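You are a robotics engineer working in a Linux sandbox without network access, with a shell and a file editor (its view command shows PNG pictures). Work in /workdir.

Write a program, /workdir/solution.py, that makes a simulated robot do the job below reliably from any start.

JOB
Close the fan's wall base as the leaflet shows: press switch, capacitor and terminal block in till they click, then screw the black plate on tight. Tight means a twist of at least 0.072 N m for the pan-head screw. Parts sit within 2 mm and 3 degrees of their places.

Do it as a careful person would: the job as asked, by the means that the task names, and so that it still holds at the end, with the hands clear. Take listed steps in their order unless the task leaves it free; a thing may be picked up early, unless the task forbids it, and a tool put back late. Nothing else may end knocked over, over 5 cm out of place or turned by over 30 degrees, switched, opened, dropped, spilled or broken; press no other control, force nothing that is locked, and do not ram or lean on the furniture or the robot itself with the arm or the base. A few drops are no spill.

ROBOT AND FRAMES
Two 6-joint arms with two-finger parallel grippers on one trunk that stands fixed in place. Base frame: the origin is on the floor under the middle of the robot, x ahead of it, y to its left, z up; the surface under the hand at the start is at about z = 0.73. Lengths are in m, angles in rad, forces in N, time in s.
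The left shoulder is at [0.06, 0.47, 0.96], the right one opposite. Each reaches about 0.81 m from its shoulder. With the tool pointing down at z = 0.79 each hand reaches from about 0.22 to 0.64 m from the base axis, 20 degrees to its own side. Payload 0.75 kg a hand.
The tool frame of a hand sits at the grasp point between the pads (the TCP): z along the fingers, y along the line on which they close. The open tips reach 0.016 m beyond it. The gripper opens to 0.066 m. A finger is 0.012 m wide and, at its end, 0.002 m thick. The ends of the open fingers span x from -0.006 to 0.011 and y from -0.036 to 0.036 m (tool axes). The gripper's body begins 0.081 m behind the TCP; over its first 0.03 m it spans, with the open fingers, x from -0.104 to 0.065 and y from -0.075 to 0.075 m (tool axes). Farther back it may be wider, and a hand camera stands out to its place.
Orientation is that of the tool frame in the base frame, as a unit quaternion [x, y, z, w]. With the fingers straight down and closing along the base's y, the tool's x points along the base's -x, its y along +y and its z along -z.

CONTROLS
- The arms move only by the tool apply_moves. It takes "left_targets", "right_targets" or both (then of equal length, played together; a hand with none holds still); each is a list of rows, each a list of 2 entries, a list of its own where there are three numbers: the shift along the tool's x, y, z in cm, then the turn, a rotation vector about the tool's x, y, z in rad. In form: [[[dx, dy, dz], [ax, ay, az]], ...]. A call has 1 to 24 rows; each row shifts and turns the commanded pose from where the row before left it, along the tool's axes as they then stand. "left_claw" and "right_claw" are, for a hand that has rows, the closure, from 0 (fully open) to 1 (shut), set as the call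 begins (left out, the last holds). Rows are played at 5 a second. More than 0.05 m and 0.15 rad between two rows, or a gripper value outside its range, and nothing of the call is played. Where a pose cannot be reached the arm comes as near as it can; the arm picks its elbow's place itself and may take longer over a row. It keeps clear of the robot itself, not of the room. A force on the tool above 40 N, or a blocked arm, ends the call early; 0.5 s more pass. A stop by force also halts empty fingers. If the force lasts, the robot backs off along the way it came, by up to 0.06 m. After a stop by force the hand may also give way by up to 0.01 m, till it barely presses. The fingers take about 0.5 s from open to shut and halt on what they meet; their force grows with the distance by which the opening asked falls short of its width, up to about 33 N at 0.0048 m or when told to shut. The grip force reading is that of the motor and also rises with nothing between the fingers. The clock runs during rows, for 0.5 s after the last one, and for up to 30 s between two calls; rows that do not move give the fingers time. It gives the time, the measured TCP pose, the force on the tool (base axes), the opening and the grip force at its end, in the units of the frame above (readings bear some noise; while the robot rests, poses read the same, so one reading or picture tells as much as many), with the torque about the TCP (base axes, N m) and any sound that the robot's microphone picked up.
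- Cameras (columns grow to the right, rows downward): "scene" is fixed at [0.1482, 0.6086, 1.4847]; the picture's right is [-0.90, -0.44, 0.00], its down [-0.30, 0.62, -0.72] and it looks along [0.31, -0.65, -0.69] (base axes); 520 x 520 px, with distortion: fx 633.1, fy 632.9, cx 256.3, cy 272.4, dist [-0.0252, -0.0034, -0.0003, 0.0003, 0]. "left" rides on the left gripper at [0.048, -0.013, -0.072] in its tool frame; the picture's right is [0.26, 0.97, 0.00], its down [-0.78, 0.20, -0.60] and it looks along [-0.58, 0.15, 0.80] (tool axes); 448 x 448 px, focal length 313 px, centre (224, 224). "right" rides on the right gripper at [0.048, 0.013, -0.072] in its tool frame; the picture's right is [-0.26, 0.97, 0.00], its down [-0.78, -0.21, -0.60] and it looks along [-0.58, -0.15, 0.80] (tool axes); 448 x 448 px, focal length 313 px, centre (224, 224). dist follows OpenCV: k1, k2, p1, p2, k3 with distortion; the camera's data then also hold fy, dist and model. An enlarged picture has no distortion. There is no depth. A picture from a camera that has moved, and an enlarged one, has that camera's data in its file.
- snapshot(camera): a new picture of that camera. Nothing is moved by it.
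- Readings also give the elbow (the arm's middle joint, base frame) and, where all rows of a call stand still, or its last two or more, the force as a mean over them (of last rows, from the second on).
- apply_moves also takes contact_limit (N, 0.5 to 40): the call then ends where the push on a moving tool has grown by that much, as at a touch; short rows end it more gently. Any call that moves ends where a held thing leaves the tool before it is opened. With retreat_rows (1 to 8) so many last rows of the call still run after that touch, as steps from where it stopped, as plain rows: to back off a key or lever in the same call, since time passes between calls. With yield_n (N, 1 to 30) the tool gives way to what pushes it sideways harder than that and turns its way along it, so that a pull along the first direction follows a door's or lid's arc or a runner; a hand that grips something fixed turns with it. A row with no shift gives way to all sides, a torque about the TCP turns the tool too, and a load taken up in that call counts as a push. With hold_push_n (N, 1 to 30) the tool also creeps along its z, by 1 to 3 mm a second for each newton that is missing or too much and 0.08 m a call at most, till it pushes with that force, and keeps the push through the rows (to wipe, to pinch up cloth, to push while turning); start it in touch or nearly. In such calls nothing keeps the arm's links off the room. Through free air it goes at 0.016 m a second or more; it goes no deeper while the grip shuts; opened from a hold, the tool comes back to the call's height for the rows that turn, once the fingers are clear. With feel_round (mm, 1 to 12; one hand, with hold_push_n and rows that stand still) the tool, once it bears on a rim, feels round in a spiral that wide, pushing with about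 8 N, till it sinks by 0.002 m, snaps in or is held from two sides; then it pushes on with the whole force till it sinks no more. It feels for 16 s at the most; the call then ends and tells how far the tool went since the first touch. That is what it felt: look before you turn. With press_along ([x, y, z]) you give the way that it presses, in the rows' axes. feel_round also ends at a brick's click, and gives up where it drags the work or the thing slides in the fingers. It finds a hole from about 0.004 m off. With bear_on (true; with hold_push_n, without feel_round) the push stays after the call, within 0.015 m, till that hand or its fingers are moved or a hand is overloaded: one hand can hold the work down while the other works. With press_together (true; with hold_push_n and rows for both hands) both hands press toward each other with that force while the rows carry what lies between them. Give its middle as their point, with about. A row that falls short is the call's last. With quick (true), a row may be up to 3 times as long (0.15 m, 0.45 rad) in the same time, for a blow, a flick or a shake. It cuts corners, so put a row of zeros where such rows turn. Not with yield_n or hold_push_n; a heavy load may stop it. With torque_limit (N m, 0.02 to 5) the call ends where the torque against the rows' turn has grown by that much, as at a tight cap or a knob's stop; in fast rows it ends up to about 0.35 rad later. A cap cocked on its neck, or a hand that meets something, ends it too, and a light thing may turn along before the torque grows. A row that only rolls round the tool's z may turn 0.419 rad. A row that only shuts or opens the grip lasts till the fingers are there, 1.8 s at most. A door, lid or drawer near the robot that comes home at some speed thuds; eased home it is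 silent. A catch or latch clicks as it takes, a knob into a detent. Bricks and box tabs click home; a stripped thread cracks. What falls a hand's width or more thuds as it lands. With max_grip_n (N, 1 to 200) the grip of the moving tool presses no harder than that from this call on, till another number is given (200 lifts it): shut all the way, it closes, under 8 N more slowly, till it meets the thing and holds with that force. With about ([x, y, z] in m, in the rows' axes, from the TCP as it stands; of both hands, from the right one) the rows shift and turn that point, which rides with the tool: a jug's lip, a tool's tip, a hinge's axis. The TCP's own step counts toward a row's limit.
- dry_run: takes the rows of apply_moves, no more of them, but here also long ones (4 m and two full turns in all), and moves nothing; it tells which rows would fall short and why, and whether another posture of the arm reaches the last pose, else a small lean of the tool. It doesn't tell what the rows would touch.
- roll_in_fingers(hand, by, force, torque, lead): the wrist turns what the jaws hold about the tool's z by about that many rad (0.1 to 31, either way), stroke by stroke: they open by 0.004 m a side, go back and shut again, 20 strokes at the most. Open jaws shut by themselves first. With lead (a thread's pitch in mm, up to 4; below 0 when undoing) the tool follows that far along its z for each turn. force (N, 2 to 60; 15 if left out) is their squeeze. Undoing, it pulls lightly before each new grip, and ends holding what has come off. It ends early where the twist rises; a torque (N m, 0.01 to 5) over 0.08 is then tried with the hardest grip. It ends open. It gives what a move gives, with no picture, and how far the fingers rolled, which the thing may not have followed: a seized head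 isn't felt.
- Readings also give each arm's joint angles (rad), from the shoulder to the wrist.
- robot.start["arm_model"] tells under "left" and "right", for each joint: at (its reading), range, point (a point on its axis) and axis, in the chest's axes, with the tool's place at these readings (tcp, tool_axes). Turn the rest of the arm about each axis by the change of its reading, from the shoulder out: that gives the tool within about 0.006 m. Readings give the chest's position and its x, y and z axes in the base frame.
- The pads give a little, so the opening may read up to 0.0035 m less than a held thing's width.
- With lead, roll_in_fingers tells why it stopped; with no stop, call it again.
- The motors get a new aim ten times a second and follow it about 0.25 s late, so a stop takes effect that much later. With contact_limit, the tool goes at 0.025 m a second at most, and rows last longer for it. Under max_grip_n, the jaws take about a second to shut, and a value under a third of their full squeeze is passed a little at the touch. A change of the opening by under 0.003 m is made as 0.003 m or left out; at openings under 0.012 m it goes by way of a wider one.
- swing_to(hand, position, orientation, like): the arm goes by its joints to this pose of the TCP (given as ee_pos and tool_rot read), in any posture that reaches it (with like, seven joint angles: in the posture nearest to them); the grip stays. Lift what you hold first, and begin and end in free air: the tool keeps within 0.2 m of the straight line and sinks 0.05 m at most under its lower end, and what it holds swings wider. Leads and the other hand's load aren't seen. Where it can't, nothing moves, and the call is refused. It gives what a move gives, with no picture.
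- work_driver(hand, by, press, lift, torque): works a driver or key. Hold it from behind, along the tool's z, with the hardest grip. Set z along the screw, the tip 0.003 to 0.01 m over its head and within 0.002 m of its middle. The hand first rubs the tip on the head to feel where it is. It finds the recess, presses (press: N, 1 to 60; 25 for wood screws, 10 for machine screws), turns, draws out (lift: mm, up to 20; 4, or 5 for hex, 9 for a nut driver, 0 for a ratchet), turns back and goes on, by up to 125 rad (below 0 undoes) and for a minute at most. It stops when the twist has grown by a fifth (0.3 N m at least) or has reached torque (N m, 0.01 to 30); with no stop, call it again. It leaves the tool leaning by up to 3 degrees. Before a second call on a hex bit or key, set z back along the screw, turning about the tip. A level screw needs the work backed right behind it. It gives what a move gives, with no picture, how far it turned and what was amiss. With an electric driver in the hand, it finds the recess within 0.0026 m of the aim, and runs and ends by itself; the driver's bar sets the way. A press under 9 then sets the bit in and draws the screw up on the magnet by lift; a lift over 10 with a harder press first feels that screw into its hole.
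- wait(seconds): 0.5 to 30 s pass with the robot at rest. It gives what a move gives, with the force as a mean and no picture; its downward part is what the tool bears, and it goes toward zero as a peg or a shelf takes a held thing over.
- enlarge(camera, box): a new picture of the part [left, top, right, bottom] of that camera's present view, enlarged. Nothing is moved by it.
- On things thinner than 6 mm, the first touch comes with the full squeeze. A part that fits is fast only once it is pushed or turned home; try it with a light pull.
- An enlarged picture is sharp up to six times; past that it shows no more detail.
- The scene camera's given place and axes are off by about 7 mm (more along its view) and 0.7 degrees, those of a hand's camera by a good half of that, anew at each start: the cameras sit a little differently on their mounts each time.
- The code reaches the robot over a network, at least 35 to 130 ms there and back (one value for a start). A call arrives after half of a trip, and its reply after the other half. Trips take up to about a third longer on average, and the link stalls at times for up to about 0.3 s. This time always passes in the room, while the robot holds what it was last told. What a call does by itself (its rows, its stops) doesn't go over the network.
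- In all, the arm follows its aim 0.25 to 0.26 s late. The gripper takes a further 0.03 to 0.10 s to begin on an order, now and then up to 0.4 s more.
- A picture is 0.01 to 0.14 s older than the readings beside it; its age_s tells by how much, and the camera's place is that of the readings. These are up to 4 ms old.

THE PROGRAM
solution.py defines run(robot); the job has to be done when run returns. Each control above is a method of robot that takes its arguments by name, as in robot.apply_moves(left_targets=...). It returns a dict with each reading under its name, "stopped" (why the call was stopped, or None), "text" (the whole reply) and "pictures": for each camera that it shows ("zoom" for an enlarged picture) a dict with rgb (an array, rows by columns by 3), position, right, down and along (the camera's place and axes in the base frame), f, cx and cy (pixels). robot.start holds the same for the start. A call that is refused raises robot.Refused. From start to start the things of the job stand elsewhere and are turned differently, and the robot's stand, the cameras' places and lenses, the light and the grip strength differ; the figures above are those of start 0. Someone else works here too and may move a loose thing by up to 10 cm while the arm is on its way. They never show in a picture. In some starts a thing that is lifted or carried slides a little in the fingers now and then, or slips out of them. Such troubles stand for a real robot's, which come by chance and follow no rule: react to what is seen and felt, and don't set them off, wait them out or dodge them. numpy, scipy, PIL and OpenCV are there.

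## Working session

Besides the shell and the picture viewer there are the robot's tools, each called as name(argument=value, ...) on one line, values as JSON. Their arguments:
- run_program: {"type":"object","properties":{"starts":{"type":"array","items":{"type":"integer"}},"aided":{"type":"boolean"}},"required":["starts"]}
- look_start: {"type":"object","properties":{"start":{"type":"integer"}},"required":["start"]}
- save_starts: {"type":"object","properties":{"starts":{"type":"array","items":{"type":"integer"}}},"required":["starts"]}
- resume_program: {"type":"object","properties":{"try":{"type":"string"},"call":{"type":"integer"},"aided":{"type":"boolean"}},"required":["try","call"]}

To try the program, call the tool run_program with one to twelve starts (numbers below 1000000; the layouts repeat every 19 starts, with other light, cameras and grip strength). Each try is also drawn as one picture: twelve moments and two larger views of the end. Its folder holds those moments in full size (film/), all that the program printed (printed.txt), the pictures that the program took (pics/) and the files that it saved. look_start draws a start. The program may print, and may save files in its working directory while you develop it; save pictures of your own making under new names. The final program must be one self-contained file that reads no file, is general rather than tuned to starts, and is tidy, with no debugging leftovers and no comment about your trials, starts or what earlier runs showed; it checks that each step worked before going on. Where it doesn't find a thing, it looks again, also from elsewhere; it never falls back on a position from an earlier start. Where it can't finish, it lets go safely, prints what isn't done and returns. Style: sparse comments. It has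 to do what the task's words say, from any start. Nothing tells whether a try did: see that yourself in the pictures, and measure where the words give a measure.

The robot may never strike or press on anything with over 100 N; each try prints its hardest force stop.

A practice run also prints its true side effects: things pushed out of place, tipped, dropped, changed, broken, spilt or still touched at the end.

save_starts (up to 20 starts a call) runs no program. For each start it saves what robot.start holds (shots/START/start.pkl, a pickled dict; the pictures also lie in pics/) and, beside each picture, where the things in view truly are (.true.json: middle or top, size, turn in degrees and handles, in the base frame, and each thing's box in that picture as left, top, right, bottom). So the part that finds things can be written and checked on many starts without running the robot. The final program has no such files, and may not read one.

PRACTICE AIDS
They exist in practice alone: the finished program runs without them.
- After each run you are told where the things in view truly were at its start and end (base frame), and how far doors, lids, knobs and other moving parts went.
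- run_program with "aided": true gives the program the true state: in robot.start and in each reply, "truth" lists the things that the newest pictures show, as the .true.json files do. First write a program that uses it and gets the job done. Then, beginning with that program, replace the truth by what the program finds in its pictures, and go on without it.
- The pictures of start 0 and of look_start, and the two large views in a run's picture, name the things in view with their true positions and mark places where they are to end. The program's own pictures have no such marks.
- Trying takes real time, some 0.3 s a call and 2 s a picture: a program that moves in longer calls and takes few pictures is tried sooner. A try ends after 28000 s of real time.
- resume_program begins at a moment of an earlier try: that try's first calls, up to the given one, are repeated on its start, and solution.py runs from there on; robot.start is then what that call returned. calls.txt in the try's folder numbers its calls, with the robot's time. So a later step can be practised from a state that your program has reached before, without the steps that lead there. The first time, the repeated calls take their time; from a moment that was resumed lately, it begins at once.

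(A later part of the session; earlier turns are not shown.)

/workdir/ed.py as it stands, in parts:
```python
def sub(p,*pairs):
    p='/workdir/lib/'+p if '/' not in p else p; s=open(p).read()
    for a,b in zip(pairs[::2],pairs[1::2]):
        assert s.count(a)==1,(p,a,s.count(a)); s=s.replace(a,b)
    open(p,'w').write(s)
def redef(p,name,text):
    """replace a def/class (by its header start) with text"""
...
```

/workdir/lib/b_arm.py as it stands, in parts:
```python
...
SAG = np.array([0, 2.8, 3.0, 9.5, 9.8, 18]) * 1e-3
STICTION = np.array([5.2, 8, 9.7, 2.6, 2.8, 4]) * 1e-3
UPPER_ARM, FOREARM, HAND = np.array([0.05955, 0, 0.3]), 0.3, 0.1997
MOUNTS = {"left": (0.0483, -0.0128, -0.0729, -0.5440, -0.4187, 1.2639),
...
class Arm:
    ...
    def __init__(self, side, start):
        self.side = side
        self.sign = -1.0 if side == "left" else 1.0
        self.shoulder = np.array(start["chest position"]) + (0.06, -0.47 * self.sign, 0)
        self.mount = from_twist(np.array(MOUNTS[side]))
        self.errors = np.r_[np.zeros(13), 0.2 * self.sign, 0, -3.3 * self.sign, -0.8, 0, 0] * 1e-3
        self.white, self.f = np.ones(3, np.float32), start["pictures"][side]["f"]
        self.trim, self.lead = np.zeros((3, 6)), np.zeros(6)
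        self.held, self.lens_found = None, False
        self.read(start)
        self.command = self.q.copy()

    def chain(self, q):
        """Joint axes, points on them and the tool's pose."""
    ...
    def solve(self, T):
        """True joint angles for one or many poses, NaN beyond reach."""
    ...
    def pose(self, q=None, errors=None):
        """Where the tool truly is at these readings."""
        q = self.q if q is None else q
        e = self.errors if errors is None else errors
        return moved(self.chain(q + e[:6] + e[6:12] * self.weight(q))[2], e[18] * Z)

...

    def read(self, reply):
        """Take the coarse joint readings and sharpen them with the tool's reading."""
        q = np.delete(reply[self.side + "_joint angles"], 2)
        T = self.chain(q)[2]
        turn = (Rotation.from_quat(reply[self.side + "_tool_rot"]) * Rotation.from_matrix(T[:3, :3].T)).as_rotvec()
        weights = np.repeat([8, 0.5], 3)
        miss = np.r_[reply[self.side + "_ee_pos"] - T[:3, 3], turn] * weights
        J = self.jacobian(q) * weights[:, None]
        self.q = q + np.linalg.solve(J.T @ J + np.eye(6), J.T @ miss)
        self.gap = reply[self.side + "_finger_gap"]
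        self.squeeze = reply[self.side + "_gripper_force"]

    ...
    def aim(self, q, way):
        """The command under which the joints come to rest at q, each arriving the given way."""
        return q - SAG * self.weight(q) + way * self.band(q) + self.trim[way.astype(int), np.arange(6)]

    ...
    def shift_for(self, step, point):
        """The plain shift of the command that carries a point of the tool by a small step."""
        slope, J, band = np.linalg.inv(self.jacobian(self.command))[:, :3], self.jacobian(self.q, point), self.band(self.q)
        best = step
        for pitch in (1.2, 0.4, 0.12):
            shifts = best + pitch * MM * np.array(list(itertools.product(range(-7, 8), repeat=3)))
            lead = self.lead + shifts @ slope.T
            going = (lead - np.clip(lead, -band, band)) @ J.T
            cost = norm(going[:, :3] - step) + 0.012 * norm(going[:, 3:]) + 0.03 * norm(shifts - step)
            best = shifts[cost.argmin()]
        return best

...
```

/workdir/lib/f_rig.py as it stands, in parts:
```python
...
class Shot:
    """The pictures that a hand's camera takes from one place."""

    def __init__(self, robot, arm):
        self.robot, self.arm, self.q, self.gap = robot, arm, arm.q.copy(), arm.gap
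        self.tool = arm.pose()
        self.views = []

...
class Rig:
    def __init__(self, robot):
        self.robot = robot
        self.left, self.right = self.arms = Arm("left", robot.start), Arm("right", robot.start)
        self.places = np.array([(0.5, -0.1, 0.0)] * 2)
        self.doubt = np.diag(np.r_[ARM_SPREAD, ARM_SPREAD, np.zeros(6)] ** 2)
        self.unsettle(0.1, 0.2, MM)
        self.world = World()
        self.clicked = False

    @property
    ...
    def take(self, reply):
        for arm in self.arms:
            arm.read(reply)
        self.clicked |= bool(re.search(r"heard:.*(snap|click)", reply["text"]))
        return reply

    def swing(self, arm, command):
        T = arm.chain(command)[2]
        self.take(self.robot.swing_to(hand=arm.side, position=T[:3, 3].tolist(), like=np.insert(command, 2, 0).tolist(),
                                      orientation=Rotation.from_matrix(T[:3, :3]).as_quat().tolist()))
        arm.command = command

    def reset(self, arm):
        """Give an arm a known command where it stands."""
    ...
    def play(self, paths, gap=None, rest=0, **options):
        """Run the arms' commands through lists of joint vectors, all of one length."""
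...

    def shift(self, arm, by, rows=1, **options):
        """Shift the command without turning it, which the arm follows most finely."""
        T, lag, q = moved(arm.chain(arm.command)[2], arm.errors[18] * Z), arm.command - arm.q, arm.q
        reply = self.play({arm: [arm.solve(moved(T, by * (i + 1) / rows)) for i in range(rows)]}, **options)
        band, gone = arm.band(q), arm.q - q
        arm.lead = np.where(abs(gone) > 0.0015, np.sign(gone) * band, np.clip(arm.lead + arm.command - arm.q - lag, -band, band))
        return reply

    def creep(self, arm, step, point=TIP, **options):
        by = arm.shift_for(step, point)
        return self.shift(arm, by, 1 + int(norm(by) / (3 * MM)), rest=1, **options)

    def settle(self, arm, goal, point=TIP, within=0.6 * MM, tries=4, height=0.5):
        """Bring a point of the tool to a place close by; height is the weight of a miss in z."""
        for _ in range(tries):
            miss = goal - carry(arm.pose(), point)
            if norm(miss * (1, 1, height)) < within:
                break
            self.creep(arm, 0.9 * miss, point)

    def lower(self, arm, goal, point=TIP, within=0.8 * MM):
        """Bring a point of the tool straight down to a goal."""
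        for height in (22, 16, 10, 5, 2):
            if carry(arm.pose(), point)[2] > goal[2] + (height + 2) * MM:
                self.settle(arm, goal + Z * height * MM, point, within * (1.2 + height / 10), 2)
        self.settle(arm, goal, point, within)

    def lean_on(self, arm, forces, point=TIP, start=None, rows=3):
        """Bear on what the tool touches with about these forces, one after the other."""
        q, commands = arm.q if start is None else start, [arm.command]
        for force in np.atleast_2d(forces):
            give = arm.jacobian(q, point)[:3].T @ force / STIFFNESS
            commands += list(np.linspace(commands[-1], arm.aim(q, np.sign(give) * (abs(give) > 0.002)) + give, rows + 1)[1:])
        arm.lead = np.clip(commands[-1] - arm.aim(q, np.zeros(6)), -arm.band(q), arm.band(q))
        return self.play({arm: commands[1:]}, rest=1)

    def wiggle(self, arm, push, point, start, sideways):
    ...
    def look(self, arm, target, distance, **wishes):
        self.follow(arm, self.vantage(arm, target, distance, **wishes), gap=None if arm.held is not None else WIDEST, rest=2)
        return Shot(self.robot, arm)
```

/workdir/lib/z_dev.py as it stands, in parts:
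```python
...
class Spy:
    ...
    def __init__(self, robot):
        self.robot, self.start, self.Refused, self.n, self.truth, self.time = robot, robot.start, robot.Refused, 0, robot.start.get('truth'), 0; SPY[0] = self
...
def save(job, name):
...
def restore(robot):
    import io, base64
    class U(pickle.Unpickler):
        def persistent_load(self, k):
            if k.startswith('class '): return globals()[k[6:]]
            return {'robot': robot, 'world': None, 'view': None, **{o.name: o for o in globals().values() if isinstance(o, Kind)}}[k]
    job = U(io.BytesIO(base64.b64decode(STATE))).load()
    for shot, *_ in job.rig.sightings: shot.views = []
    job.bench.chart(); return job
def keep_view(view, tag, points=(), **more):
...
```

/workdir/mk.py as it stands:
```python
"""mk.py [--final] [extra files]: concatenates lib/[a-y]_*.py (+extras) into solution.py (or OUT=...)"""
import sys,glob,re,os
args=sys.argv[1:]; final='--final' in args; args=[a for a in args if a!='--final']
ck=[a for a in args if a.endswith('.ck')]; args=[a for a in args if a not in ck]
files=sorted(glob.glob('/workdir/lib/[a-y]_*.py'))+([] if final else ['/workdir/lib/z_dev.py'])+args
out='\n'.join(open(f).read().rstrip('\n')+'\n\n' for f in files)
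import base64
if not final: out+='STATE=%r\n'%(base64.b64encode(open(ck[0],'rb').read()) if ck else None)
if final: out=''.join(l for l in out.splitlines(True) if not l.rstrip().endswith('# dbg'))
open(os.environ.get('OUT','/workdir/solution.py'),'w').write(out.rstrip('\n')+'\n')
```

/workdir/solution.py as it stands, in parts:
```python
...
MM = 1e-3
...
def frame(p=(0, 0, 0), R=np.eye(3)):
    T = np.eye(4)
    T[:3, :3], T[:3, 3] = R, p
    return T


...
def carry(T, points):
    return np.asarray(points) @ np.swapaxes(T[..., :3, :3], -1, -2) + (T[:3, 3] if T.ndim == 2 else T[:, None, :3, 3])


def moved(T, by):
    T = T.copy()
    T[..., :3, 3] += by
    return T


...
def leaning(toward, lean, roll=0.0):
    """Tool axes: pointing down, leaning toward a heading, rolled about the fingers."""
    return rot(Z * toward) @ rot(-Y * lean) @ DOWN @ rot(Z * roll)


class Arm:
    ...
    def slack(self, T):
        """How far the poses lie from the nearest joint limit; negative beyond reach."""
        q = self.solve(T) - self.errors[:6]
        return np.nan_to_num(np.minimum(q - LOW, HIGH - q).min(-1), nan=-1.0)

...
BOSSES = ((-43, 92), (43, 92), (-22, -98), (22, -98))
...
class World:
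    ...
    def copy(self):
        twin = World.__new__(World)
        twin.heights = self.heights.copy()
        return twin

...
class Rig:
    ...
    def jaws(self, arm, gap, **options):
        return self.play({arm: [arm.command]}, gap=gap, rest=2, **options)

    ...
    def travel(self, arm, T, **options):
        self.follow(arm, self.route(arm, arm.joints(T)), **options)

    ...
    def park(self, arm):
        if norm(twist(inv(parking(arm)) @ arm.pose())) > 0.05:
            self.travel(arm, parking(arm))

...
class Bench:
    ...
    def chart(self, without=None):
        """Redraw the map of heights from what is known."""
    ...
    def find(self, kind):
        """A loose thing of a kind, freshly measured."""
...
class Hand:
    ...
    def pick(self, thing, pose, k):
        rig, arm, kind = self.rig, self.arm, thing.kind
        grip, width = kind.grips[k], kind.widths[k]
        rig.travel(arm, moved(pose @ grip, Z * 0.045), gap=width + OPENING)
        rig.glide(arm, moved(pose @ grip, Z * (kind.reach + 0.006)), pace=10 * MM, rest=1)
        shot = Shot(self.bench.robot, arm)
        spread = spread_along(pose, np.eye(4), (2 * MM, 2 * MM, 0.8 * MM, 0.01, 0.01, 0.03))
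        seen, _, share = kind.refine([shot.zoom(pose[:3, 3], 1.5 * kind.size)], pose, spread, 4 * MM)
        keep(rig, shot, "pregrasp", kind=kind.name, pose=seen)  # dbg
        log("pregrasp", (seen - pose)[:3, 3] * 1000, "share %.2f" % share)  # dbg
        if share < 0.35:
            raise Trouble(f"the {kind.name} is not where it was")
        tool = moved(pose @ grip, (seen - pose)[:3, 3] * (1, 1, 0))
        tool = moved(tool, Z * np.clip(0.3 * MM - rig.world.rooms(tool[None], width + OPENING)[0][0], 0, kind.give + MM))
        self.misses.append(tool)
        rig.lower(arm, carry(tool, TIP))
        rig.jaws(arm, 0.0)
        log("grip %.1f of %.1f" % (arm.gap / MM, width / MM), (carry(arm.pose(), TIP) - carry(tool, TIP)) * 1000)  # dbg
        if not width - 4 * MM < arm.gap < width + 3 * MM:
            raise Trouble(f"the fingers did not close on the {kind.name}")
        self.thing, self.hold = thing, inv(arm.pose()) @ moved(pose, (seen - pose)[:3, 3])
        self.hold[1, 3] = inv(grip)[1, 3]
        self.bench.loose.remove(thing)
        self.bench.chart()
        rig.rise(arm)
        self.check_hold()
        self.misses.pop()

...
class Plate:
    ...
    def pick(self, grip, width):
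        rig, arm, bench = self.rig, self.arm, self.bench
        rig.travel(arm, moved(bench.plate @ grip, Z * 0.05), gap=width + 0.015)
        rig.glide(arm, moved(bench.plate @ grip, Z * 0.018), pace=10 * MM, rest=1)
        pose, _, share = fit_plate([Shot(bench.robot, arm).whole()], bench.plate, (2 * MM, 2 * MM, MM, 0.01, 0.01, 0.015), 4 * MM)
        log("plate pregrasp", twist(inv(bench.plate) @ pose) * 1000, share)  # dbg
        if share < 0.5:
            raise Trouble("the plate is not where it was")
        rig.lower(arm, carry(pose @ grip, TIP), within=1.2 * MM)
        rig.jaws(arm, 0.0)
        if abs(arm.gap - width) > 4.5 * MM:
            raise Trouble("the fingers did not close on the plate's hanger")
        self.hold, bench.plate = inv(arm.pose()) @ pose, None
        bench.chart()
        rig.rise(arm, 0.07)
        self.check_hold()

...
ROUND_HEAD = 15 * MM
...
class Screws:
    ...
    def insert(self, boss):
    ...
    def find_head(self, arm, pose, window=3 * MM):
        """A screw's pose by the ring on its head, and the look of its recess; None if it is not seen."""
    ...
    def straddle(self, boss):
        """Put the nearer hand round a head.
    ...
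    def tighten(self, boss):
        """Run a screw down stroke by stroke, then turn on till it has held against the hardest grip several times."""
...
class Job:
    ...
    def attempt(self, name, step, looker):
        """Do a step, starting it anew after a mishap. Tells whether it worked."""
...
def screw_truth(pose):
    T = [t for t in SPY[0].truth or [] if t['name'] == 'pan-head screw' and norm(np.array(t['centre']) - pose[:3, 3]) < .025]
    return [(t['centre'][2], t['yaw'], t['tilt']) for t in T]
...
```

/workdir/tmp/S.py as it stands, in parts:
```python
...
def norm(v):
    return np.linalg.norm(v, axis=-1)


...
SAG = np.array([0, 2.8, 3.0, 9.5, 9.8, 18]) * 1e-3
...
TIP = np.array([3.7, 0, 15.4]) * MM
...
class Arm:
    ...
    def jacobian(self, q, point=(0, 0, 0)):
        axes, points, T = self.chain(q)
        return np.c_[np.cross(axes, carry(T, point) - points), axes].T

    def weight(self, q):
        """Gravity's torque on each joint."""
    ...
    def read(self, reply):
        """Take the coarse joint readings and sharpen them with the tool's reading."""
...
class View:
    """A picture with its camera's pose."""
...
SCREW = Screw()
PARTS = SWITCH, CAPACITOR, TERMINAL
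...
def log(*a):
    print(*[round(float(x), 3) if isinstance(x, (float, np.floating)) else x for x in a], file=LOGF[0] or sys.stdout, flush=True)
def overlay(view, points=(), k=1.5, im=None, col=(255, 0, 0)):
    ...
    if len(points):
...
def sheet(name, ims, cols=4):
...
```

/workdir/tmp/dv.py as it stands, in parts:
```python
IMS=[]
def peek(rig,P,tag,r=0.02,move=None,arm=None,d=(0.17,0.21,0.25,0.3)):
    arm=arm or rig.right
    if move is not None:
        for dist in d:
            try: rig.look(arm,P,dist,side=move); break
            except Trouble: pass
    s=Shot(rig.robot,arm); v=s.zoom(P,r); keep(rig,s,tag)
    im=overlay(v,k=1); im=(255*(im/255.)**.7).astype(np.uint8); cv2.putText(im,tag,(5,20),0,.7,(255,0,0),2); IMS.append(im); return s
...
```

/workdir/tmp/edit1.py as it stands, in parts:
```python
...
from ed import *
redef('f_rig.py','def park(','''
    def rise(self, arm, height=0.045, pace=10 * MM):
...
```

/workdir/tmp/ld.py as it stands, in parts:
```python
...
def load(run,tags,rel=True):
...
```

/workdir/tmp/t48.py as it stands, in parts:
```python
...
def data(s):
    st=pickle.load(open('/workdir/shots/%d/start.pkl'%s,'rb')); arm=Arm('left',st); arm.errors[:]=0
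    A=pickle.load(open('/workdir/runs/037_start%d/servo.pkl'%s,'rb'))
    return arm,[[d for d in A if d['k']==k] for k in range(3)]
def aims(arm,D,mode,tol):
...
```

```bash
cd /workdir/tmp && cat > t49.py <<'EOF'
exec(open('t48.py').read().split('for s in (4,11)')[0])
from scipy.optimize import minimize
SETS=[]
for s in (4,11):
    arm,Ds=data(s)
    for D in Ds:
        SETS.append((aims(arm,D,'none',0)*1000,np.array([d['q'] for d in D])*1000,np.diff([d['t'] for d in D]),arm.jacobian(D[0]['q'],TIP)[:3],arm.weight(D[0]['q']),np.array([d['kind']=='shift' for d in D[1:]])))
def run(x,out=False):
    band0,bg,tau,gain=np.abs(x[:6]),x[6],np.exp(x[7:13]),x[13]; E=[]
    for c,q,dt,J,w,sh in SETS:
        band=band0+np.array([0,bg*abs(w[1]),0,0,0,0]); off=SAG*w*1000; e=[]
        for i in range(len(dt)):
            l=c[i+1]+off-q[i]; fast=l-np.clip(l,-band,band); creep=np.clip(l,-band,band)*(1-np.exp(-dt[i]/tau))
            miss=q[i+1]-q[i]-fast-creep
            moving=(fast!=0)|(abs(miss)>1.5)
            want=np.where(abs(q[i+1]-q[i]-creep)>1.0,np.sign(q[i+1]-q[i]-creep)*band,np.clip(l,-band,band))+ (q[i+1]-creep)-c[i+1]
            off=off+(1 if i<1 else gain)*np.where(moving,want-off,0)
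            if sh[i]: e.append(J@miss)
        E.append(norm(np.array(e)))
    if out: print([ (np.sqrt((a**2).mean()).round(2),a.max().round(1)) for a in E], np.percentile(np.concatenate(E),[50,75,90,97]))
    return np.concatenate(E).mean()
x=np.r_[5,7,8.5,2,1.5,4,.9,np.log([30,40,18,12,12,40]),.6]
for g in (.3,.6,1): x[13]=g; run(x,True)
x[13]=.6
r=minimize(run,x,method='Powell',options=dict(maxfev=1200)); print(r.x[:7],np.exp(r.x[7:13]),r.x[13]); run(r.x,True)
EOF
python t49.py
```

```text
[(np.float64(0.72), np.float64(2.3)), (np.float64(0.69), np.float64(1.9)), (np.float64(0.86), np.float64(2.4)), (np.float64(0.9), np.float64(2.8)), (np.float64(0.82), np.float64(3.3)), (np.float64(0.92), np.float64(2.0))] [0.54 0.9  1.36 1.78]
[(np.float64(0.72), np.float64(2.7)), (np.float64(0.7), np.float64(1.9)), (np.float64(0.82), np.float64(1.8)), (np.float64(0.91), np.float64(2.5)), (np.float64(0.78), np.float64(3.3)), (np.float64(0.92), np.float64(2.2))] [0.55 0.92 1.25 1.7 ]
[(np.float64(0.85), np.float64(2.8)), (np.float64(0.75), np.float64(1.9)), (np.float64(1.25), np.float64(7.4)), (np.float64(0.95), np.float64(2.6)), (np.float64(0.79), np.float64(3.6)), (np.float64(0.94), np.float64(2.2))] [0.59 0.97 1.41 1.85]
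[5.61 6.09 8.74 2.74 1.88 5.19 0.94] [2.39e+01 4.09e+01 1.48e+01 5.67e+00 1.56e+01 1.39e+34] 0.35016878184758565
[(np.float64(0.77), np.float64(2.0)), (np.float64(0.67), np.float64(1.9)), (np.float64(0.85), np.float64(2.2)), (np.float64(0.89), np.float64(3.4)), (np.float64(0.75), np.float64(3.0)), (np.float64(0.86), np.float64(1.9))] [0.51 0.89 1.33 1.71]
```

```bash
cd /workdir
cat > tmp/e2.py <<'EOF'
from ed import *
sub('b_arm.py',
'STICTION = np.array([5.2, 8, 9.7, 2.6, 2.8, 4]) * 1e-3\n',
'STICTION = np.array([5.3, 7, 9, 2.5, 2.2, 4.5]) * 1e-3\nCREEP = np.array([0.04, 0.025, 0.06, 0.1, 0.06, 0.025])\n',
'''        self.read(start)
        self.command = self.q.copy()
''','''        self.q = self.reading(start)
        self.command = self.q.copy()
        self.read(start)
''',
'''            going = (lead - np.clip(lead, -band, band)) @ J.T
''','''            going = (lead - (1 - CREEP) * np.clip(lead, -band, band)) @ J.T
''')
redef('b_arm.py','def read(','''
    def reading(self, reply):
        """The coarse joint readings, sharpened with the tool's reading."""
        q = np.delete(reply[self.side + "_joint angles"], 2)
        T = self.chain(q)[2]
        turn = (Rotation.from_quat(reply[self.side + "_tool_rot"]) * Rotation.from_matrix(T[:3, :3].T)).as_rotvec()
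        weights = np.repeat([8, 0.5], 3)
        miss = np.r_[reply[self.side + "_ee_pos"] - T[:3, 3], turn] * weights
        J = self.jacobian(q) * weights[:, None]
        return q + np.linalg.solve(J.T @ J + np.eye(6), J.T @ miss)

    def read(self, reply):
        q = self.reading(reply)
        self.q, self.lead = q, np.clip(self.lead + self.q - q, -self.band(q), self.band(q))
        self.gap = reply[self.side + "_finger_gap"]
''')
redef('f_rig.py','def shift(','''
    def shift(self, arm, by, rows=1, **options):
        """Shift the command without turning it, which the arm follows most finely."""
        T, q, band = moved(arm.chain(arm.command)[2], arm.errors[18] * Z), arm.q, arm.band(arm.q)
        commands = [arm.solve(moved(T, by * (i + 1) / rows)) for i in range(rows)]
        lead = arm.lead + commands[-1] - arm.command
        reply = self.play({arm: commands}, **options)
        gone = arm.q - q - CREEP * np.clip(lead, -band, band)
        lead = np.clip(lead - (arm.q - q), -band, band)
        arm.lead = np.where(abs(gone) > 0.001, lead + np.clip(abs(gone) / 0.004, 0.5, 1) * (np.sign(gone) * band - lead), lead)
        return reply
''')
redef('f_rig.py','def settle(','''
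    def refresh(self):
        """Read the arms anew if they had time to creep."""
        if self.stale:
            self.take(self.robot.wait(seconds=0.5))

    def relax(self, arm):
        """Take the pull off an arm's joints, so that it does not creep while it waits."""
        self.play({arm: [arm.aim(arm.q, np.zeros(6))]})

    def settle(self, arm, goal, point=TIP, within=0.6 * MM, tries=8, height=0.5):
        """Bring a point of the tool to a place close by, a miss in z weighed by height. Gives the miss that is left."""
        self.refresh()
        for left in range(tries, -1, -1):
            miss = goal - carry(arm.pose(), point)
            off = norm(miss * (1, 1, height))
            if off < within * (1 + 0.1 * (tries - left)) or not left:
                log("settle %d off %.1f" % (tries - left, off / MM)) if tries > 3 else None  # dbg
                return off
            self.creep(arm, 0.9 * miss, point)
''')
sub('f_rig.py',
'''    def __init__(self, robot, arm):
        self.robot, self.arm, self.q, self.gap = robot, arm, arm.q.copy(), arm.gap
''','''    def __init__(self, rig, arm):
        rig.refresh()
        rig.stale = True
        self.robot, self.arm, self.q, self.gap = rig.robot, arm, arm.q.copy(), arm.gap
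''',
'        self.clicked = False\n','        self.clicked = self.stale = False\n',
'''        self.clicked |= bool(''','''        self.stale = False
        self.clicked |= bool(''',
'''                arm.command = command
        for arm in paths:
''','''                arm.command, arm.lead = command, arm.lead + command - arm.command
        for arm in paths:
''',
'        self.settle(arm, goal, point, within)\n','        return self.settle(arm, goal, point, within)\n',
'''        arm.lead = np.clip(commands[-1] - arm.aim(q, np.zeros(6)), -arm.band(q), arm.band(q))
        return self.play({arm: commands[1:]}, rest=1)
''','''        reply = self.play({arm: commands[1:]}, rest=1)
        arm.lead = np.clip(commands[-1] - arm.aim(arm.q, np.zeros(6)), -arm.band(q), arm.band(q))
        return reply
''',
'return Shot(self.robot, arm)','return Shot(self, arm)')
EOF
PYTHONPATH=. python tmp/e2.py && sed -i 's/Shot(self.bench.robot,/Shot(self.rig,/; s/Shot(bench.robot,/Shot(rig,/; s/Shot(self.robot, arm)/Shot(self.rig, arm)/' lib/*.py && sed -i 's/Shot(rig.robot,/Shot(rig,/' tmp/dv.py && grep -n "Shot(" lib/*.py | cut -c1-150; grep -n squeeze lib/*.py
python - <<'EOF'
import sys; sys.path.insert(0,'/workdir')
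from ed import *
sub('z_dev.py',"    job.bench.chart(); return job","    job.rig.stale = False\n    job.bench.chart(); return job")
EOF
cat > tmp/x42.py <<'EOF'
def main(robot, job, rig):
    for boss in BOSSES[::-1][:2]:
        log('=== tighten', boss, robot.n, robot.time)
        ok = job.attempt('tighten', lambda: job.screws.tighten(boss), rig.right)
        log('=== done', ok, robot.n, robot.time, job.screws.twists)
    save(job, 'tight')
    ok = job.attempt('back', job.put_back, None)
    log('=== back', ok, robot.n, robot.time)
    job.attempt("clearing the hands", job.regroup, None)
EOF
python mk.py tmp/dv.py tmp/x42.py runs/036_start4/s09.ck && python chk.py solution.py
```

```text
lib/f_rig.py:340:        return Shot(self, arm)
lib/g_bench.py:73:        shot = Shot(self.rig, arm)
lib/h_hand.py:82:        shot = Shot(self.rig, arm)
lib/h_hand.py:108:        shot = Shot(self.rig, arm)
lib/i_plate.py:79:        shot = Shot(self.rig, self.arm)
lib/i_plate.py:94:        pose, _, share = fit_plate([Shot(rig, arm).whole()], bench.plate, (2 * MM, 2 * MM, MM, 0.01, 0.01, 0.015), 4 * MM)
lib/i_screws.py:52:        view = Shot(self.rig, self.rig.right).zoom(hole + Z * 0.008, 0.022)
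lib/i_screws.py:104:        view = Shot(self.rig, arm).zoom(carry(pose, Z * HEAD_TOP), 0.012)
```

resume_program(try="036_start4", call=751, aided=true)

```text
start 4: the program ran to its end; ended at 1845 s after 281 calls; force stops 0; side effects: none; picture: runs/039_start4/film.png
truly, at the start (base frame, m): black hanger plate middle [0.453, -0.48, 0.748], turned -105.0 degrees; rotary switch block middle [0.535, 0.052, 0.761], turned -117.0 degrees; plug-in capacitor middle [0.549, 0.179, 0.746], turned -123.0 degrees; terminal block middle [0.469, 0.218, 0.747], turned -166.0 degrees; pan-head screw middle [0.407, 0.019, 0.742], turned -69.0 degrees; pan-head screw middle [0.356, -0.01, 0.733], turned -27.0 degrees; pan-head screw middle [0.552, 0.24, 0.742], turned 70.0 degrees; pan-head screw middle [0.521, 0.244, 0.742], turned -113.0 degrees; green screwdriver middle [0.401, 0.147, 0.754], turned -90.0 degrees; open base housing middle [0.463, -0.154, 0.769], turned -90.0 degrees; cradle board middle [0.463, -0.158, 0.749], turned -90.0 degrees; wall base leaflet middle [0.688, -0.142, 0.863], turned -87.0 degrees
truly, at the end (base frame, m): black hanger plate middle [0.437, -0.131, 0.796], turned -89.0 degrees; rotary switch block middle [0.435, -0.071, 0.763], turned -179.0 degrees; plug-in capacitor middle [0.437, -0.125, 0.772], turned 90.0 degrees; terminal block middle [0.438, -0.179, 0.771], turned -89.0 degrees; pan-head screw middle [0.376, 0.029, 0.742], turned -68.0 degrees; pan-head screw middle [0.288, 0.014, 0.733], turned -168.0 degrees; pan-head screw middle [0.418, -0.23, 0.787], turned 21.0 degrees; pan-head screw middle [0.544, -0.323, 0.733], turned -72.0 degrees; green screwdriver middle [0.366, 0.157, 0.754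], turned -89.0 degrees; open base housing middle [0.437, -0.142, 0.769], turned -88.0 degrees; cradle board middle [0.436, -0.146, 0.749], turned -88.0 degrees; yellow t-shirt middle [0.68, -0.553, 0.765], its own corners (two of the hem, then the upper outer ends) [[0.76, -0.557, 0.732], [0.684, -0.576, 0.731], [0.663, -0.454, 0.731], [0.74, -0.626, 0.733]], the middle of its top edge [0.588, -0.5, 0.732], 17% lying open
tighten: a screw's head cannot be seen
tighten: a screw's head cannot be seen
tighten: a screw's head cannot be seen
tighten: a screw's head cannot be seen
tighten: a screw's head cannot be seen
```

```bash
cd /workdir && d=$(ls -d runs/039*) && grep -v "^register\|^blobs" $d/out.txt | cut -c1-170 | head -130
```

```text
=== tighten (22, -98) 0 0
head [4.5 4.2 0. ] share 0.00
head [-6.  6.  0.] share 0.00
head [ 5.97 -4.28  3.76] share 0.11
TROUBLE tighten : a screw's head cannot be seen call 10
head [6. 6. 0.] share 0.00
head [-6.  6.  0.] share 0.00
head [ 6. -6.  0.] share 0.00
TROUBLE tighten : a screw's head cannot be seen call 27
head [6.  5.7 0. ] share 0.00
head [-6.  6.  0.] share 0.00
head [ 6. -6.  0.] share 0.00
TROUBLE tighten : a screw's head cannot be seen call 44
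head [6. 6. 0.] share 0.00
head [-5.7  6.   0. ] share 0.00
head [-6.   2.7  0. ] share 0.00
TROUBLE tighten : a screw's head cannot be seen call 61
head [6. 6. 0.] share 0.00
head [-5.4  5.7  0. ] share 0.00
head [-6.   2.4  0. ] share 0.00
TROUBLE tighten : a screw's head cannot be seen call 78
=== done False 78 1528.9 {}
=== tighten (-22, -98) 78 1528.9
head [0.53 0.61 3.82] share 0.98
settle 2 off 0.7
floor right 1.156 head over it 5.061 -2.85 -1.355
settle 4 off 0.4
head [-0.12  0.7   0.05] share 0.98
stroke 5.70 height 5.11 like 0.00 stalls 0 [] [(0.792, 30.0, 0)]
   grip 7.6 [-0.1   0.07  5.27]
head [ 0.58  0.56 -0.72] share 1.00
stroke 5.70 height 4.40 like 0.13 stalls 0 [] [(0.791, 65.0, 0)]
   grip 7.4 [0.05 0.48 4.57]
head [-0.11  0.71 -0.77] share 0.95
stroke 5.70 height 3.63 like 0.10 stalls 0 [] [(0.79, 98.0, 0)]
   grip 7.4 [0.43 1.95 5.58]
head [ 0.08  0.72 -0.51] share 0.98
stroke 5.70 height 3.12 like -0.04 stalls 0 [] [(0.79, 132.0, 0)]
   grip 7.4 [ 0.49 -0.17  3.96]
head [ 0.62 -0.27 -0.67] share 0.97
stroke 5.70 height 2.45 like 0.12 stalls 0 [] [(0.789, 168.0, 0)]
   grip 7.4 [-0.59 -1.    2.45]
head [-0.14 -0.29 -0.78] share 0.97
stroke 1.14 height 1.67 like 0.11 stalls 0 [] [(0.788, -158.0, 0)]
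   grip 7.8 [0.06 0.39 3.04]
head [ 0.24  1.02 -0.11] share 1.00
stroke 1.14 height 1.56 like 0.18 stalls 0 [] [(0.788, 138.0, 0)]
   grip 7.3 [ 0.29 -0.53  2.12]
head [ 0.4   0.17 -0.36] share 0.97
stroke 1.14 height 1.20 like 0.08 stalls 0 [] [(0.788, 74.0, 0)]
   grip 7.3 [ 0.03 -0.56  2.6 ]
head [ 0.01  0.01 -0.18] share 0.97
stroke 1.14 height 1.02 like 0.20 stalls 0 [] [(0.788, 12.0, 0)]
   grip 7.4 [-0.73  0.3   1.61]
head [ 0.17 -0.06  0.12] share 0.98
stroke 1.14 height 1.14 like 0.16 stalls 0 [] [(0.788, -53.0, 0)]
   grip 7.4 [ 0.17 -0.44  2.04]
head [ 0.17  0.04 -0.41] share 0.97
stroke 1.14 height 0.73 like 0.01 stalls 0 [] [(0.787, -117.0, 0)]
   grip 7.7 [-1.6  -0.18  0.57]
head [-0.26 -0.66  0.16] share 1.00
stroke 1.14 height 0.89 like 0.08 stalls 0 [] [(0.787, 179.0, 0)]
   grip 7.4 [ 0.56 -0.04  2.34]
head [ 0.41  0.63 -0.33] share 0.97
stroke 1.14 height 0.56 like 0.15 stalls 0 [] [(0.787, 114.0, 0)]
   grip 7.6 [ 0.02 -0.68  0.87]
head [ 0.27 -0.19 -0.2 ] share 0.98
stroke 0.79 height 0.36 like 0.13 stalls 0 [] [(0.787, 50.0, 0)]
   grip 7.7 [-4.21  0.06  0.8 ]
head [-1.63 -1.17  0.3 ] share 0.98
stroke 0.79 height 0.66 like 0.19 stalls 0 [] [(0.787, 29.0, 0)]
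   grip 7.4 [-2.78 -0.21  0.66]
head [-0.57 -1.08 -0.18] share 1.00
stroke 1.14 height 0.48 like 0.73 stalls 1 [] [(0.787, 28.0, 0)]
   grip 7.4 [ 0.99 -1.53  1.24]
head [-0.17 -0.29 -0.03] share 1.00
stroke 0.79 height 0.45 like 0.58 stalls 2 [] [(0.787, 23.0, 0)]
   grip 7.3 [-2.61  0.8   1.64]
head [ 0.49 -0.24  0.16] share 1.00
stroke 0.79 height 0.61 like 0.65 stalls 3 [np.float64(0.09499999999999999)] [(0.787, 22.0, 0)]
   grip 7.3 [-1.02  0.55  1.59]
head [ 0.12  0.5  -0.27] share 0.97
stroke 0.79 height 0.33 like 0.87 stalls 4 [np.float64(0.09499999999999999), np.float64(0.11499999999999998)] [(0.787, 20.0, 0)]
   grip 7.4 [-2.14  0.21  0.89]
head [ 0.38 -0.65  0.11] share 0.98
stroke 0.79 height 0.45 like 0.89 stalls 5 [np.float64(0.09499999999999999), np.float64(0.11499999999999998), np.float64(0.0775)] [(0.787, 18.0, 0)]
   grip 7.4 [-1.47  0.51  0.84]
head [0.09 0.58 0.2 ] share 0.95
stroke 0.79 height 0.65 like 0.93 stalls 6 [np.float64(0.09499999999999999), np.float64(0.11499999999999998), np.float64(0.0775), np.float64(0.085)] [(0.787, 17.0, 0)]
=== done True 259 1802.3 {(-22, -98): np.float64(0.11499999999999998)}
checkpoint tight call 259 time 1802.3
off home [[-56.02 176.62   0.  ]
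 [-19.89 175.6    0.  ]]
drag 0.387 15.0
gap 0.027
  short [-5.68 15.43  0.11 15.35  1.71 11.46]
  then [-3.84  5.9   0.44 16.85  3.17 18.11]
  short [-13.02  10.77   0.09  -0.41  17.83  24.64]
  then [-12.89  10.87   0.15   0.96  23.33  30.47]
off home [[ -6.61  11.14   0.  ]
 [-18.69  11.     0.  ]]
=== back True 278 1837.2
end 281 1844.8
```

```bash
cd /workdir
awk '/=== STEP 7/,/=== STEP 9/' runs/036_start4/out.txt | grep -v "^register\|^blobs\|^notice" | cut -c1-330
```

```text
=== STEP 7 putting in screw 1 call 653 time 1202.3
locate screw [493.08 415.02 743.96] [0.96 0.2  0.21] share 0.60 score 0.40 sure inf <screw 5mm tilt 78>
grounded 0.402 1.174
plan screw direct 0.95 chosen 0.95 here 1.00 last 0.99 lean 28 None
pregrasp [ 0.29 -0.72  0.24] share 0.84
grip 7.7 of 9.0 [ 0.05 -0.57  0.18]
hold [-0.43 -0.47  0.95] [ 0.41  0.2  -0.57] share 0.94 gap 7.7
hold [-0.42 -0.04  0.71] [-0.02 -0.15  0.08] share 0.89 gap 7.7
bring slack 0.32 ends 3.9 rest 23.1
hole [-0.64  1.46  0.06] [ 0.16  0.85 -0.5 ] score 0.56 share 0.92
hole [-1.46  1.52 -0.02] [-0.43  0.74 -0.51] score 0.53 share 1.00
side [0.89 1.72 7.65] believed [0.63 1.08 7.08] [-0.02 -0.01  1.  ] share 0.50
in [ 2.71 -1.53  0.08] [ 2.71 -1.14  0.24] [-0.04  0.04  1.  ] share 0.68
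hole [-0.89  1.01  0.28] [-0.16  0.93 -0.34] score 0.60 share 0.83
hole [-1.2   0.47  0.08] [-0.6   0.5  -0.63] score 0.26 share 0.92
side [0.82 2.95 7.71] believed [0.61 2.09 7.79] [0.02 0.   1.  ] share 0.66
in [ 1.51  0.07 -3.87] [ 0.76 -0.18 -4.26] [-0.14 -0.05  0.99] share 0.53
stands [ 1.23  0.61 -0.81] [0.   0.02 1.  ] share 0.51
=== DONE 7 putting in screw 1 cpu 4 plate [409, 36, 796] y-94 t0; block [413, 97, 763] y176 t0; capacitor [409, 42, 772] y85 t0; block [406, -11, 771] y-94 t0; screw [363, 200, 742] y-72 t78; screw [288, 14, 733] y-168 t78; screw [521, 412, 742] y65 t78; screw [423, -61, 793] y173 t38; housing [408, 26, 769] y-94 t0; leaflet [68
checkpoint s08 call 711 time 1313.2
=== STEP 8 putting in screw 2 call 711 time 1313.2
locate screw [525.03 409.21 742.95] [ 0.39 -0.87  0.31] share 0.56 score 0.40 sure inf <screw 5mm tilt 78>
grounded 5.781 -0.491
plan screw direct 0.97 chosen 0.97 here 1.00 last 0.99 lean 37 None
pregrasp [-0.78 -0.55  0.36] share 0.72
grip 7.8 of 9.0 [ 0.95 -0.38  0.52]
hold [-0.24 -2.22 -0.38] [ 0.47 -0.19 -1.67] share 0.75 gap 7.8
hold [0.03 4.   0.19] [-0.82  0.12  2.02] share 0.86 gap 7.8
bring slack 0.38 ends 5.4 rest 29.2
hole [-0.42 -1.37  0.06] [ 0.81  0.29 -0.5 ] score 0.49 share 1.00
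hole [-0.06 -0.88 -0.04] [ 0.44  0.75 -0.5 ] score 0.46 share 0.83
side [-1.27  1.25  4.47] believed [-1.79  0.02  3.16] [-0.11 -0.04  0.99] share 0.52
in [-0.31 -0.61 -2.94] [ 0.5  -1.18 -3.31] [-0.04 -0.08  1.  ] share 0.43
stands [-0.07 -0.43 -0.38] [ 0.04 -0.07  1.  ] share 0.42
=== DONE 8 putting in screw 2 cpu 3 plate [409, 33, 796] y-93 t0; block [412, 94, 763] y177 t0; capacitor [410, 39, 772] y86 t0; block [407, -14, 771] y-94 t0; screw [363, 200, 742] y-72 t78; screw [288, 14, 733] y-168 t78; screw [382, -63, 792] y30 t0; screw [516, -309, 733] y-122 t78; housing [409, 23, 769] y-93 t0; leaflet [6
checkpoint s09 call 751 time 1387.2
=== STEP 9 putting in screw 3 call 751 time 1387.2
```

```bash
cd /workdir/tmp && OUT=S.py python ../mk.py && cat > kv.py <<'EOF'
"""kv.py run/log.pkl tag,tag [first n] -> out.png of kept views with their points"""
from S import *
ims=[]
for path in sys.argv[1].split(','):
  for d in pickle.load(open('/workdir/runs/'+path,'rb')):
    if d['tag'] in sys.argv[2].split(','):
        p=d['views'][-1]; v=View(p,p['pose']); v.rgb=255*(v.rgb/255)**.7
        pts=d.get('points',())
        if 'kind' in d and 'pose' in d: pts=carry(d['pose'],[k for k in (*PARTS,SCREW) if k.name==d['kind']][0].corners)
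        im=overlay(v,pts[::2] if len(pts)>60 else pts,k=float(os.environ.get('K',.8))); cv2.putText(im,'%s %s'%(d['tag'],d.get('call','')),(5,18),0,.6,(255,255,0),2); ims.append(im)
if len(sys.argv)>3: ims=ims[int(sys.argv[3]):][:int(sys.argv[4])]
print(len(ims)); sheet('out.png',ims,int(os.environ.get('C',4)))
EOF
python kv.py 036_start4/log07.pkl,036_start4/log08.pkl side,in,left,hold
```

```text
15
```

View /workdir/tmp/out.png

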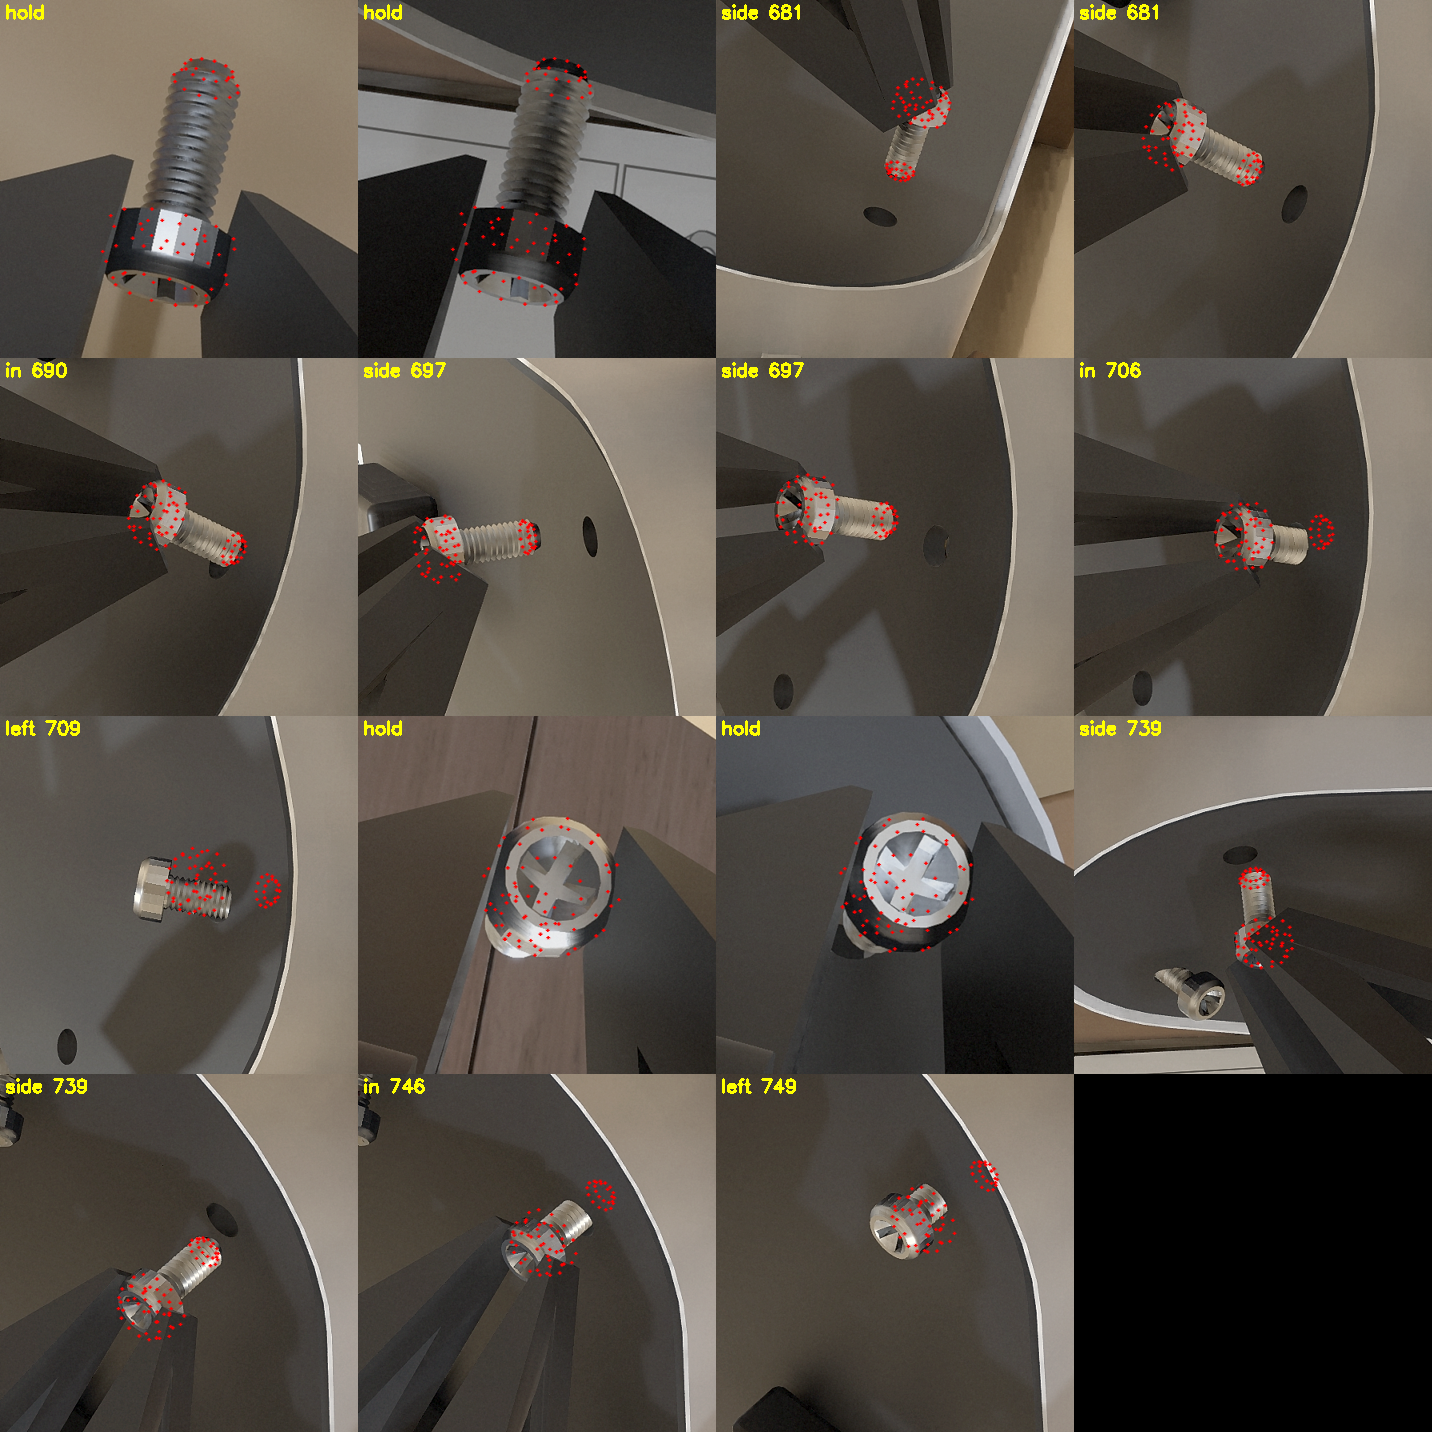

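```bash
cd /workdir && cat > tmp/x43.py <<'EOF'
def main(robot, job, rig):
    S = job.screws; boss = (-22, -98)
    def torques(arm, by, steps):
        out = []
        for _ in range(steps):
            r = rig.play({arm: [arm.command + np.eye(6)[5] * arm.sign * by / steps * k / 3 for k in (1, 2, 3)]})
            out.append(np.array(r[arm.side + '_ft_torque']) @ arm.pose()[:3, 2])
        return np.array(out)
    rise = rig.rise; rig.rise = lambda *a, **k: None
    got = []; straddle = S.straddle
    S.straddle = lambda b: (got.append(straddle(b)), got[-1])[1]
    S.tighten(boss); rig.rise = rise
    arm, pose, floor, middle, sweep = got[-1]
    S.roll(arm, middle - 0.4, ROUND_HEAD)
    a = torques(arm, 0.8, 10); b = torques(arm, -0.8, 10); log('idle', a, a[1:].mean(), b, b[1:].mean())
    for way in [1] * 8 + [-1] * 14:
        S.roll(arm, middle - way * 0.39, ROUND_HEAD)
        found = S.find_head(arm, pose)
        if found: pose = found[0]
        rig.settle(arm, np.r_[pose[:2, 3], floor + 1.2 * MM], np.array([2.5 * MM, 0, TIP[2]]), height=1.2)
        r = S.roll(arm, middle - way * 0.39, 0.0); before = screw_truth(pose)
        t = torques(arm, way * 0.78, 6)
        log('way', way, before, 'torques', t, 'mean %.3f' % t[1:].mean(), 'gap %.1f force %.1f' % (arm.gap / MM, r['right_gripper_force']), (carry(arm.pose(), Z * TIP[2]) - np.r_[pose[:2, 3], floor]) * 1000)
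    rig.jaws(arm, ROUND_HEAD); rig.rise(arm); rig.park(arm)
    for roll in (0, np.pi / 2, -np.pi / 2):
        T = frame((0.5, -0.3, 1.05), leaning(0.3, 1.45, roll))
        if arm.slack(T) < 0.05: T = T @ turn(Z * np.pi)
        rig.travel(arm, T); torques(arm, -0.25, 1)
        a = torques(arm, 0.5, 12); b = torques(arm, -0.5, 12)
        log('level roll %.1f load %.3f' % (roll, arm.weight(arm.q)[5]), 'fwd %.3f +- %.3f back %.3f +- %.3f' % (a[1:].mean(), a[1:].std(), b[1:].mean(), b[1:].std()))
EOF
python mk.py tmp/dv.py tmp/x43.py runs/036_start4/s09.ck && python chk.py solution.py
```

```text
(no output)
```

resume_program(try="036_start4", call=751, aided=true)

```text
start 4: the program ran to its end; ended at 1491 s after 58 calls; force stops 0; side effects: none; picture: runs/040_start4/film.png
truly, at the start (base frame, m): black hanger plate middle [0.453, -0.48, 0.748], turned -105.0 degrees; rotary switch block middle [0.535, 0.052, 0.761], turned -117.0 degrees; plug-in capacitor middle [0.549, 0.179, 0.746], turned -123.0 degrees; terminal block middle [0.469, 0.218, 0.747], turned -166.0 degrees; pan-head screw middle [0.407, 0.019, 0.742], turned -69.0 degrees; pan-head screw middle [0.356, -0.01, 0.733], turned -27.0 degrees; pan-head screw middle [0.552, 0.24, 0.742], turned 70.0 degrees; pan-head screw middle [0.521, 0.244, 0.742], turned -113.0 degrees; green screwdriver middle [0.401, 0.147, 0.754], turned -90.0 degrees; open base housing middle [0.463, -0.154, 0.769], turned -90.0 degrees; cradle board middle [0.463, -0.158, 0.749], turned -90.0 degrees; wall base leaflet middle [0.688, -0.142, 0.863], turned -87.0 degrees
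truly, at the end (base frame, m): black hanger plate middle [0.409, 0.034, 0.796], turned -93.0 degrees; pan-head screw middle [0.363, 0.2, 0.742], turned -72.0 degrees; pan-head screw middle [0.288, 0.014, 0.733], turned -168.0 degrees; pan-head screw middle [0.373, -0.07, 0.795], turned -30.0 degrees; open base housing middle [0.409, 0.023, 0.769], turned -93.0 degrees; cradle board middle [0.409, 0.021, 0.749], turned -93.0 degrees; green screwdriver middle [0.364, 0.329, 0.754], turned -93.0 degrees; wall base leaflet middle [0.688, -0.142, 0.863], turned -87.0 degrees; blue shorts middle [0.702, 0.233, 0.762], its own corners (two of the hem, then the upper outer ends) [[0.754, 0.224, 0.731], [0.749, 0.341, 0.731], [0.641, 0.356, 0.733], [0.614, 0.206, 0.733]], the middle of its top edge [0.685, 0.311, 0.731], 18% lying open
```

```bash
cd /workdir && d=$(ls -d runs/040*) && grep -v "^register\|^blobs\|^head\|^settle" $d/out.txt | sed 's/np.float64//g' | cut -c1-200 | tail -48
```

```text
floor right 1.371 head over it 4.838 -2.85 -1.337
stroke 5.70 height 4.99 like 0.00 stalls 0 [] [(0.792, 30.0, 0)]
   grip 7.6 [0.23 0.52 8.77]
stroke 5.70 height 4.99 like 0.00 stalls 0 [] [(0.794, 66.0, 28)]
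   grip 0.0 [0.3  1.39 7.29]
stroke 5.70 height 4.99 like 0.00 stalls 0 [] [(0.795, -30.0, 74)]
   grip 0.0 [-0.62  0.41  7.27]
stroke 5.70 height 4.99 like 0.00 stalls 0 [] [(0.795, -30.0, 74)]
   grip 0.0 [-0.84 -0.18  6.9 ]
Traceback (most recent call last):
  File "solution.py", line 2269, in run
    try: main(robot,job,job.rig)
         ~~~~^^^^^^^^^^^^^^^^^^^
  File "solution.py", line 2288, in main
    S.tighten(boss); rig.rise = rise
    ~~~~~~~~~^^^^^^
  File "solution.py", line 1938, in tighten
    raise Trouble("a screw's head cannot be seen")
<run_path>.Trouble: a screw's head cannot be seen

end 58 1490.7
```

```bash
cd /workdir && head -12 runs/040_start4/out.txt | cut -c1-200; sed -n '765,785p' runs/040_start4/calls.txt | cut -c1-260; grep "grip" runs/039_start4/out.txt | head -5
```

```text
head [ 1.68 -3.03  3.81] share 1.00
settle 1 off 0.4
floor right 1.371 head over it 4.838 -2.85 -1.337
settle 6 off 0.9
head [-0.09  0.56  0.15] share 0.95
stroke 5.70 height 4.99 like 0.00 stalls 0 [] [(0.792, 30.0, 0)]
   grip 7.6 [0.23 0.52 8.77]
head [-5.56 -4.4  -4.45] share 0.30
stroke 5.70 height 4.99 like 0.00 stalls 0 [] [(0.794, 66.0, 28)]
   grip 0.0 [0.3  1.39 7.29]
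head [ 1.31 -2.08  3.53] share 0.37
stroke 5.70 height 4.99 like 0.00 stalls 0 [] [(0.795, -30.0, 74)]
765 1414.2 s apply_moves
766 1415.5 s apply_moves
767 1417.0 s apply_moves
768 1418.0 s apply_moves
769 1419.1 s apply_moves
770 1420.1 s apply_moves
771 1421.4 s apply_moves
772 1422.6 s apply_moves
773 1423.9 s apply_moves
774 1425.1 s apply_moves
775 1426.4 s apply_moves
776 1427.6 s apply_moves
777 1428.9 s apply_moves
778 1430.1 s apply_moves
779 1431.4 s apply_moves
780 1433.4 s apply_moves
781 1433.6 s enlarge
782 1434.8 s wait
783 1436.2 s apply_moves
784 1437.7 s apply_moves
785 1438.9 s apply_moves
   grip 7.6 [-0.1   0.07  5.27]
   grip 7.4 [0.05 0.48 4.57]
   grip 7.4 [0.43 1.95 5.58]
   grip 7.4 [ 0.49 -0.17  3.96]
   grip 7.4 [-0.59 -1.    2.45]
```

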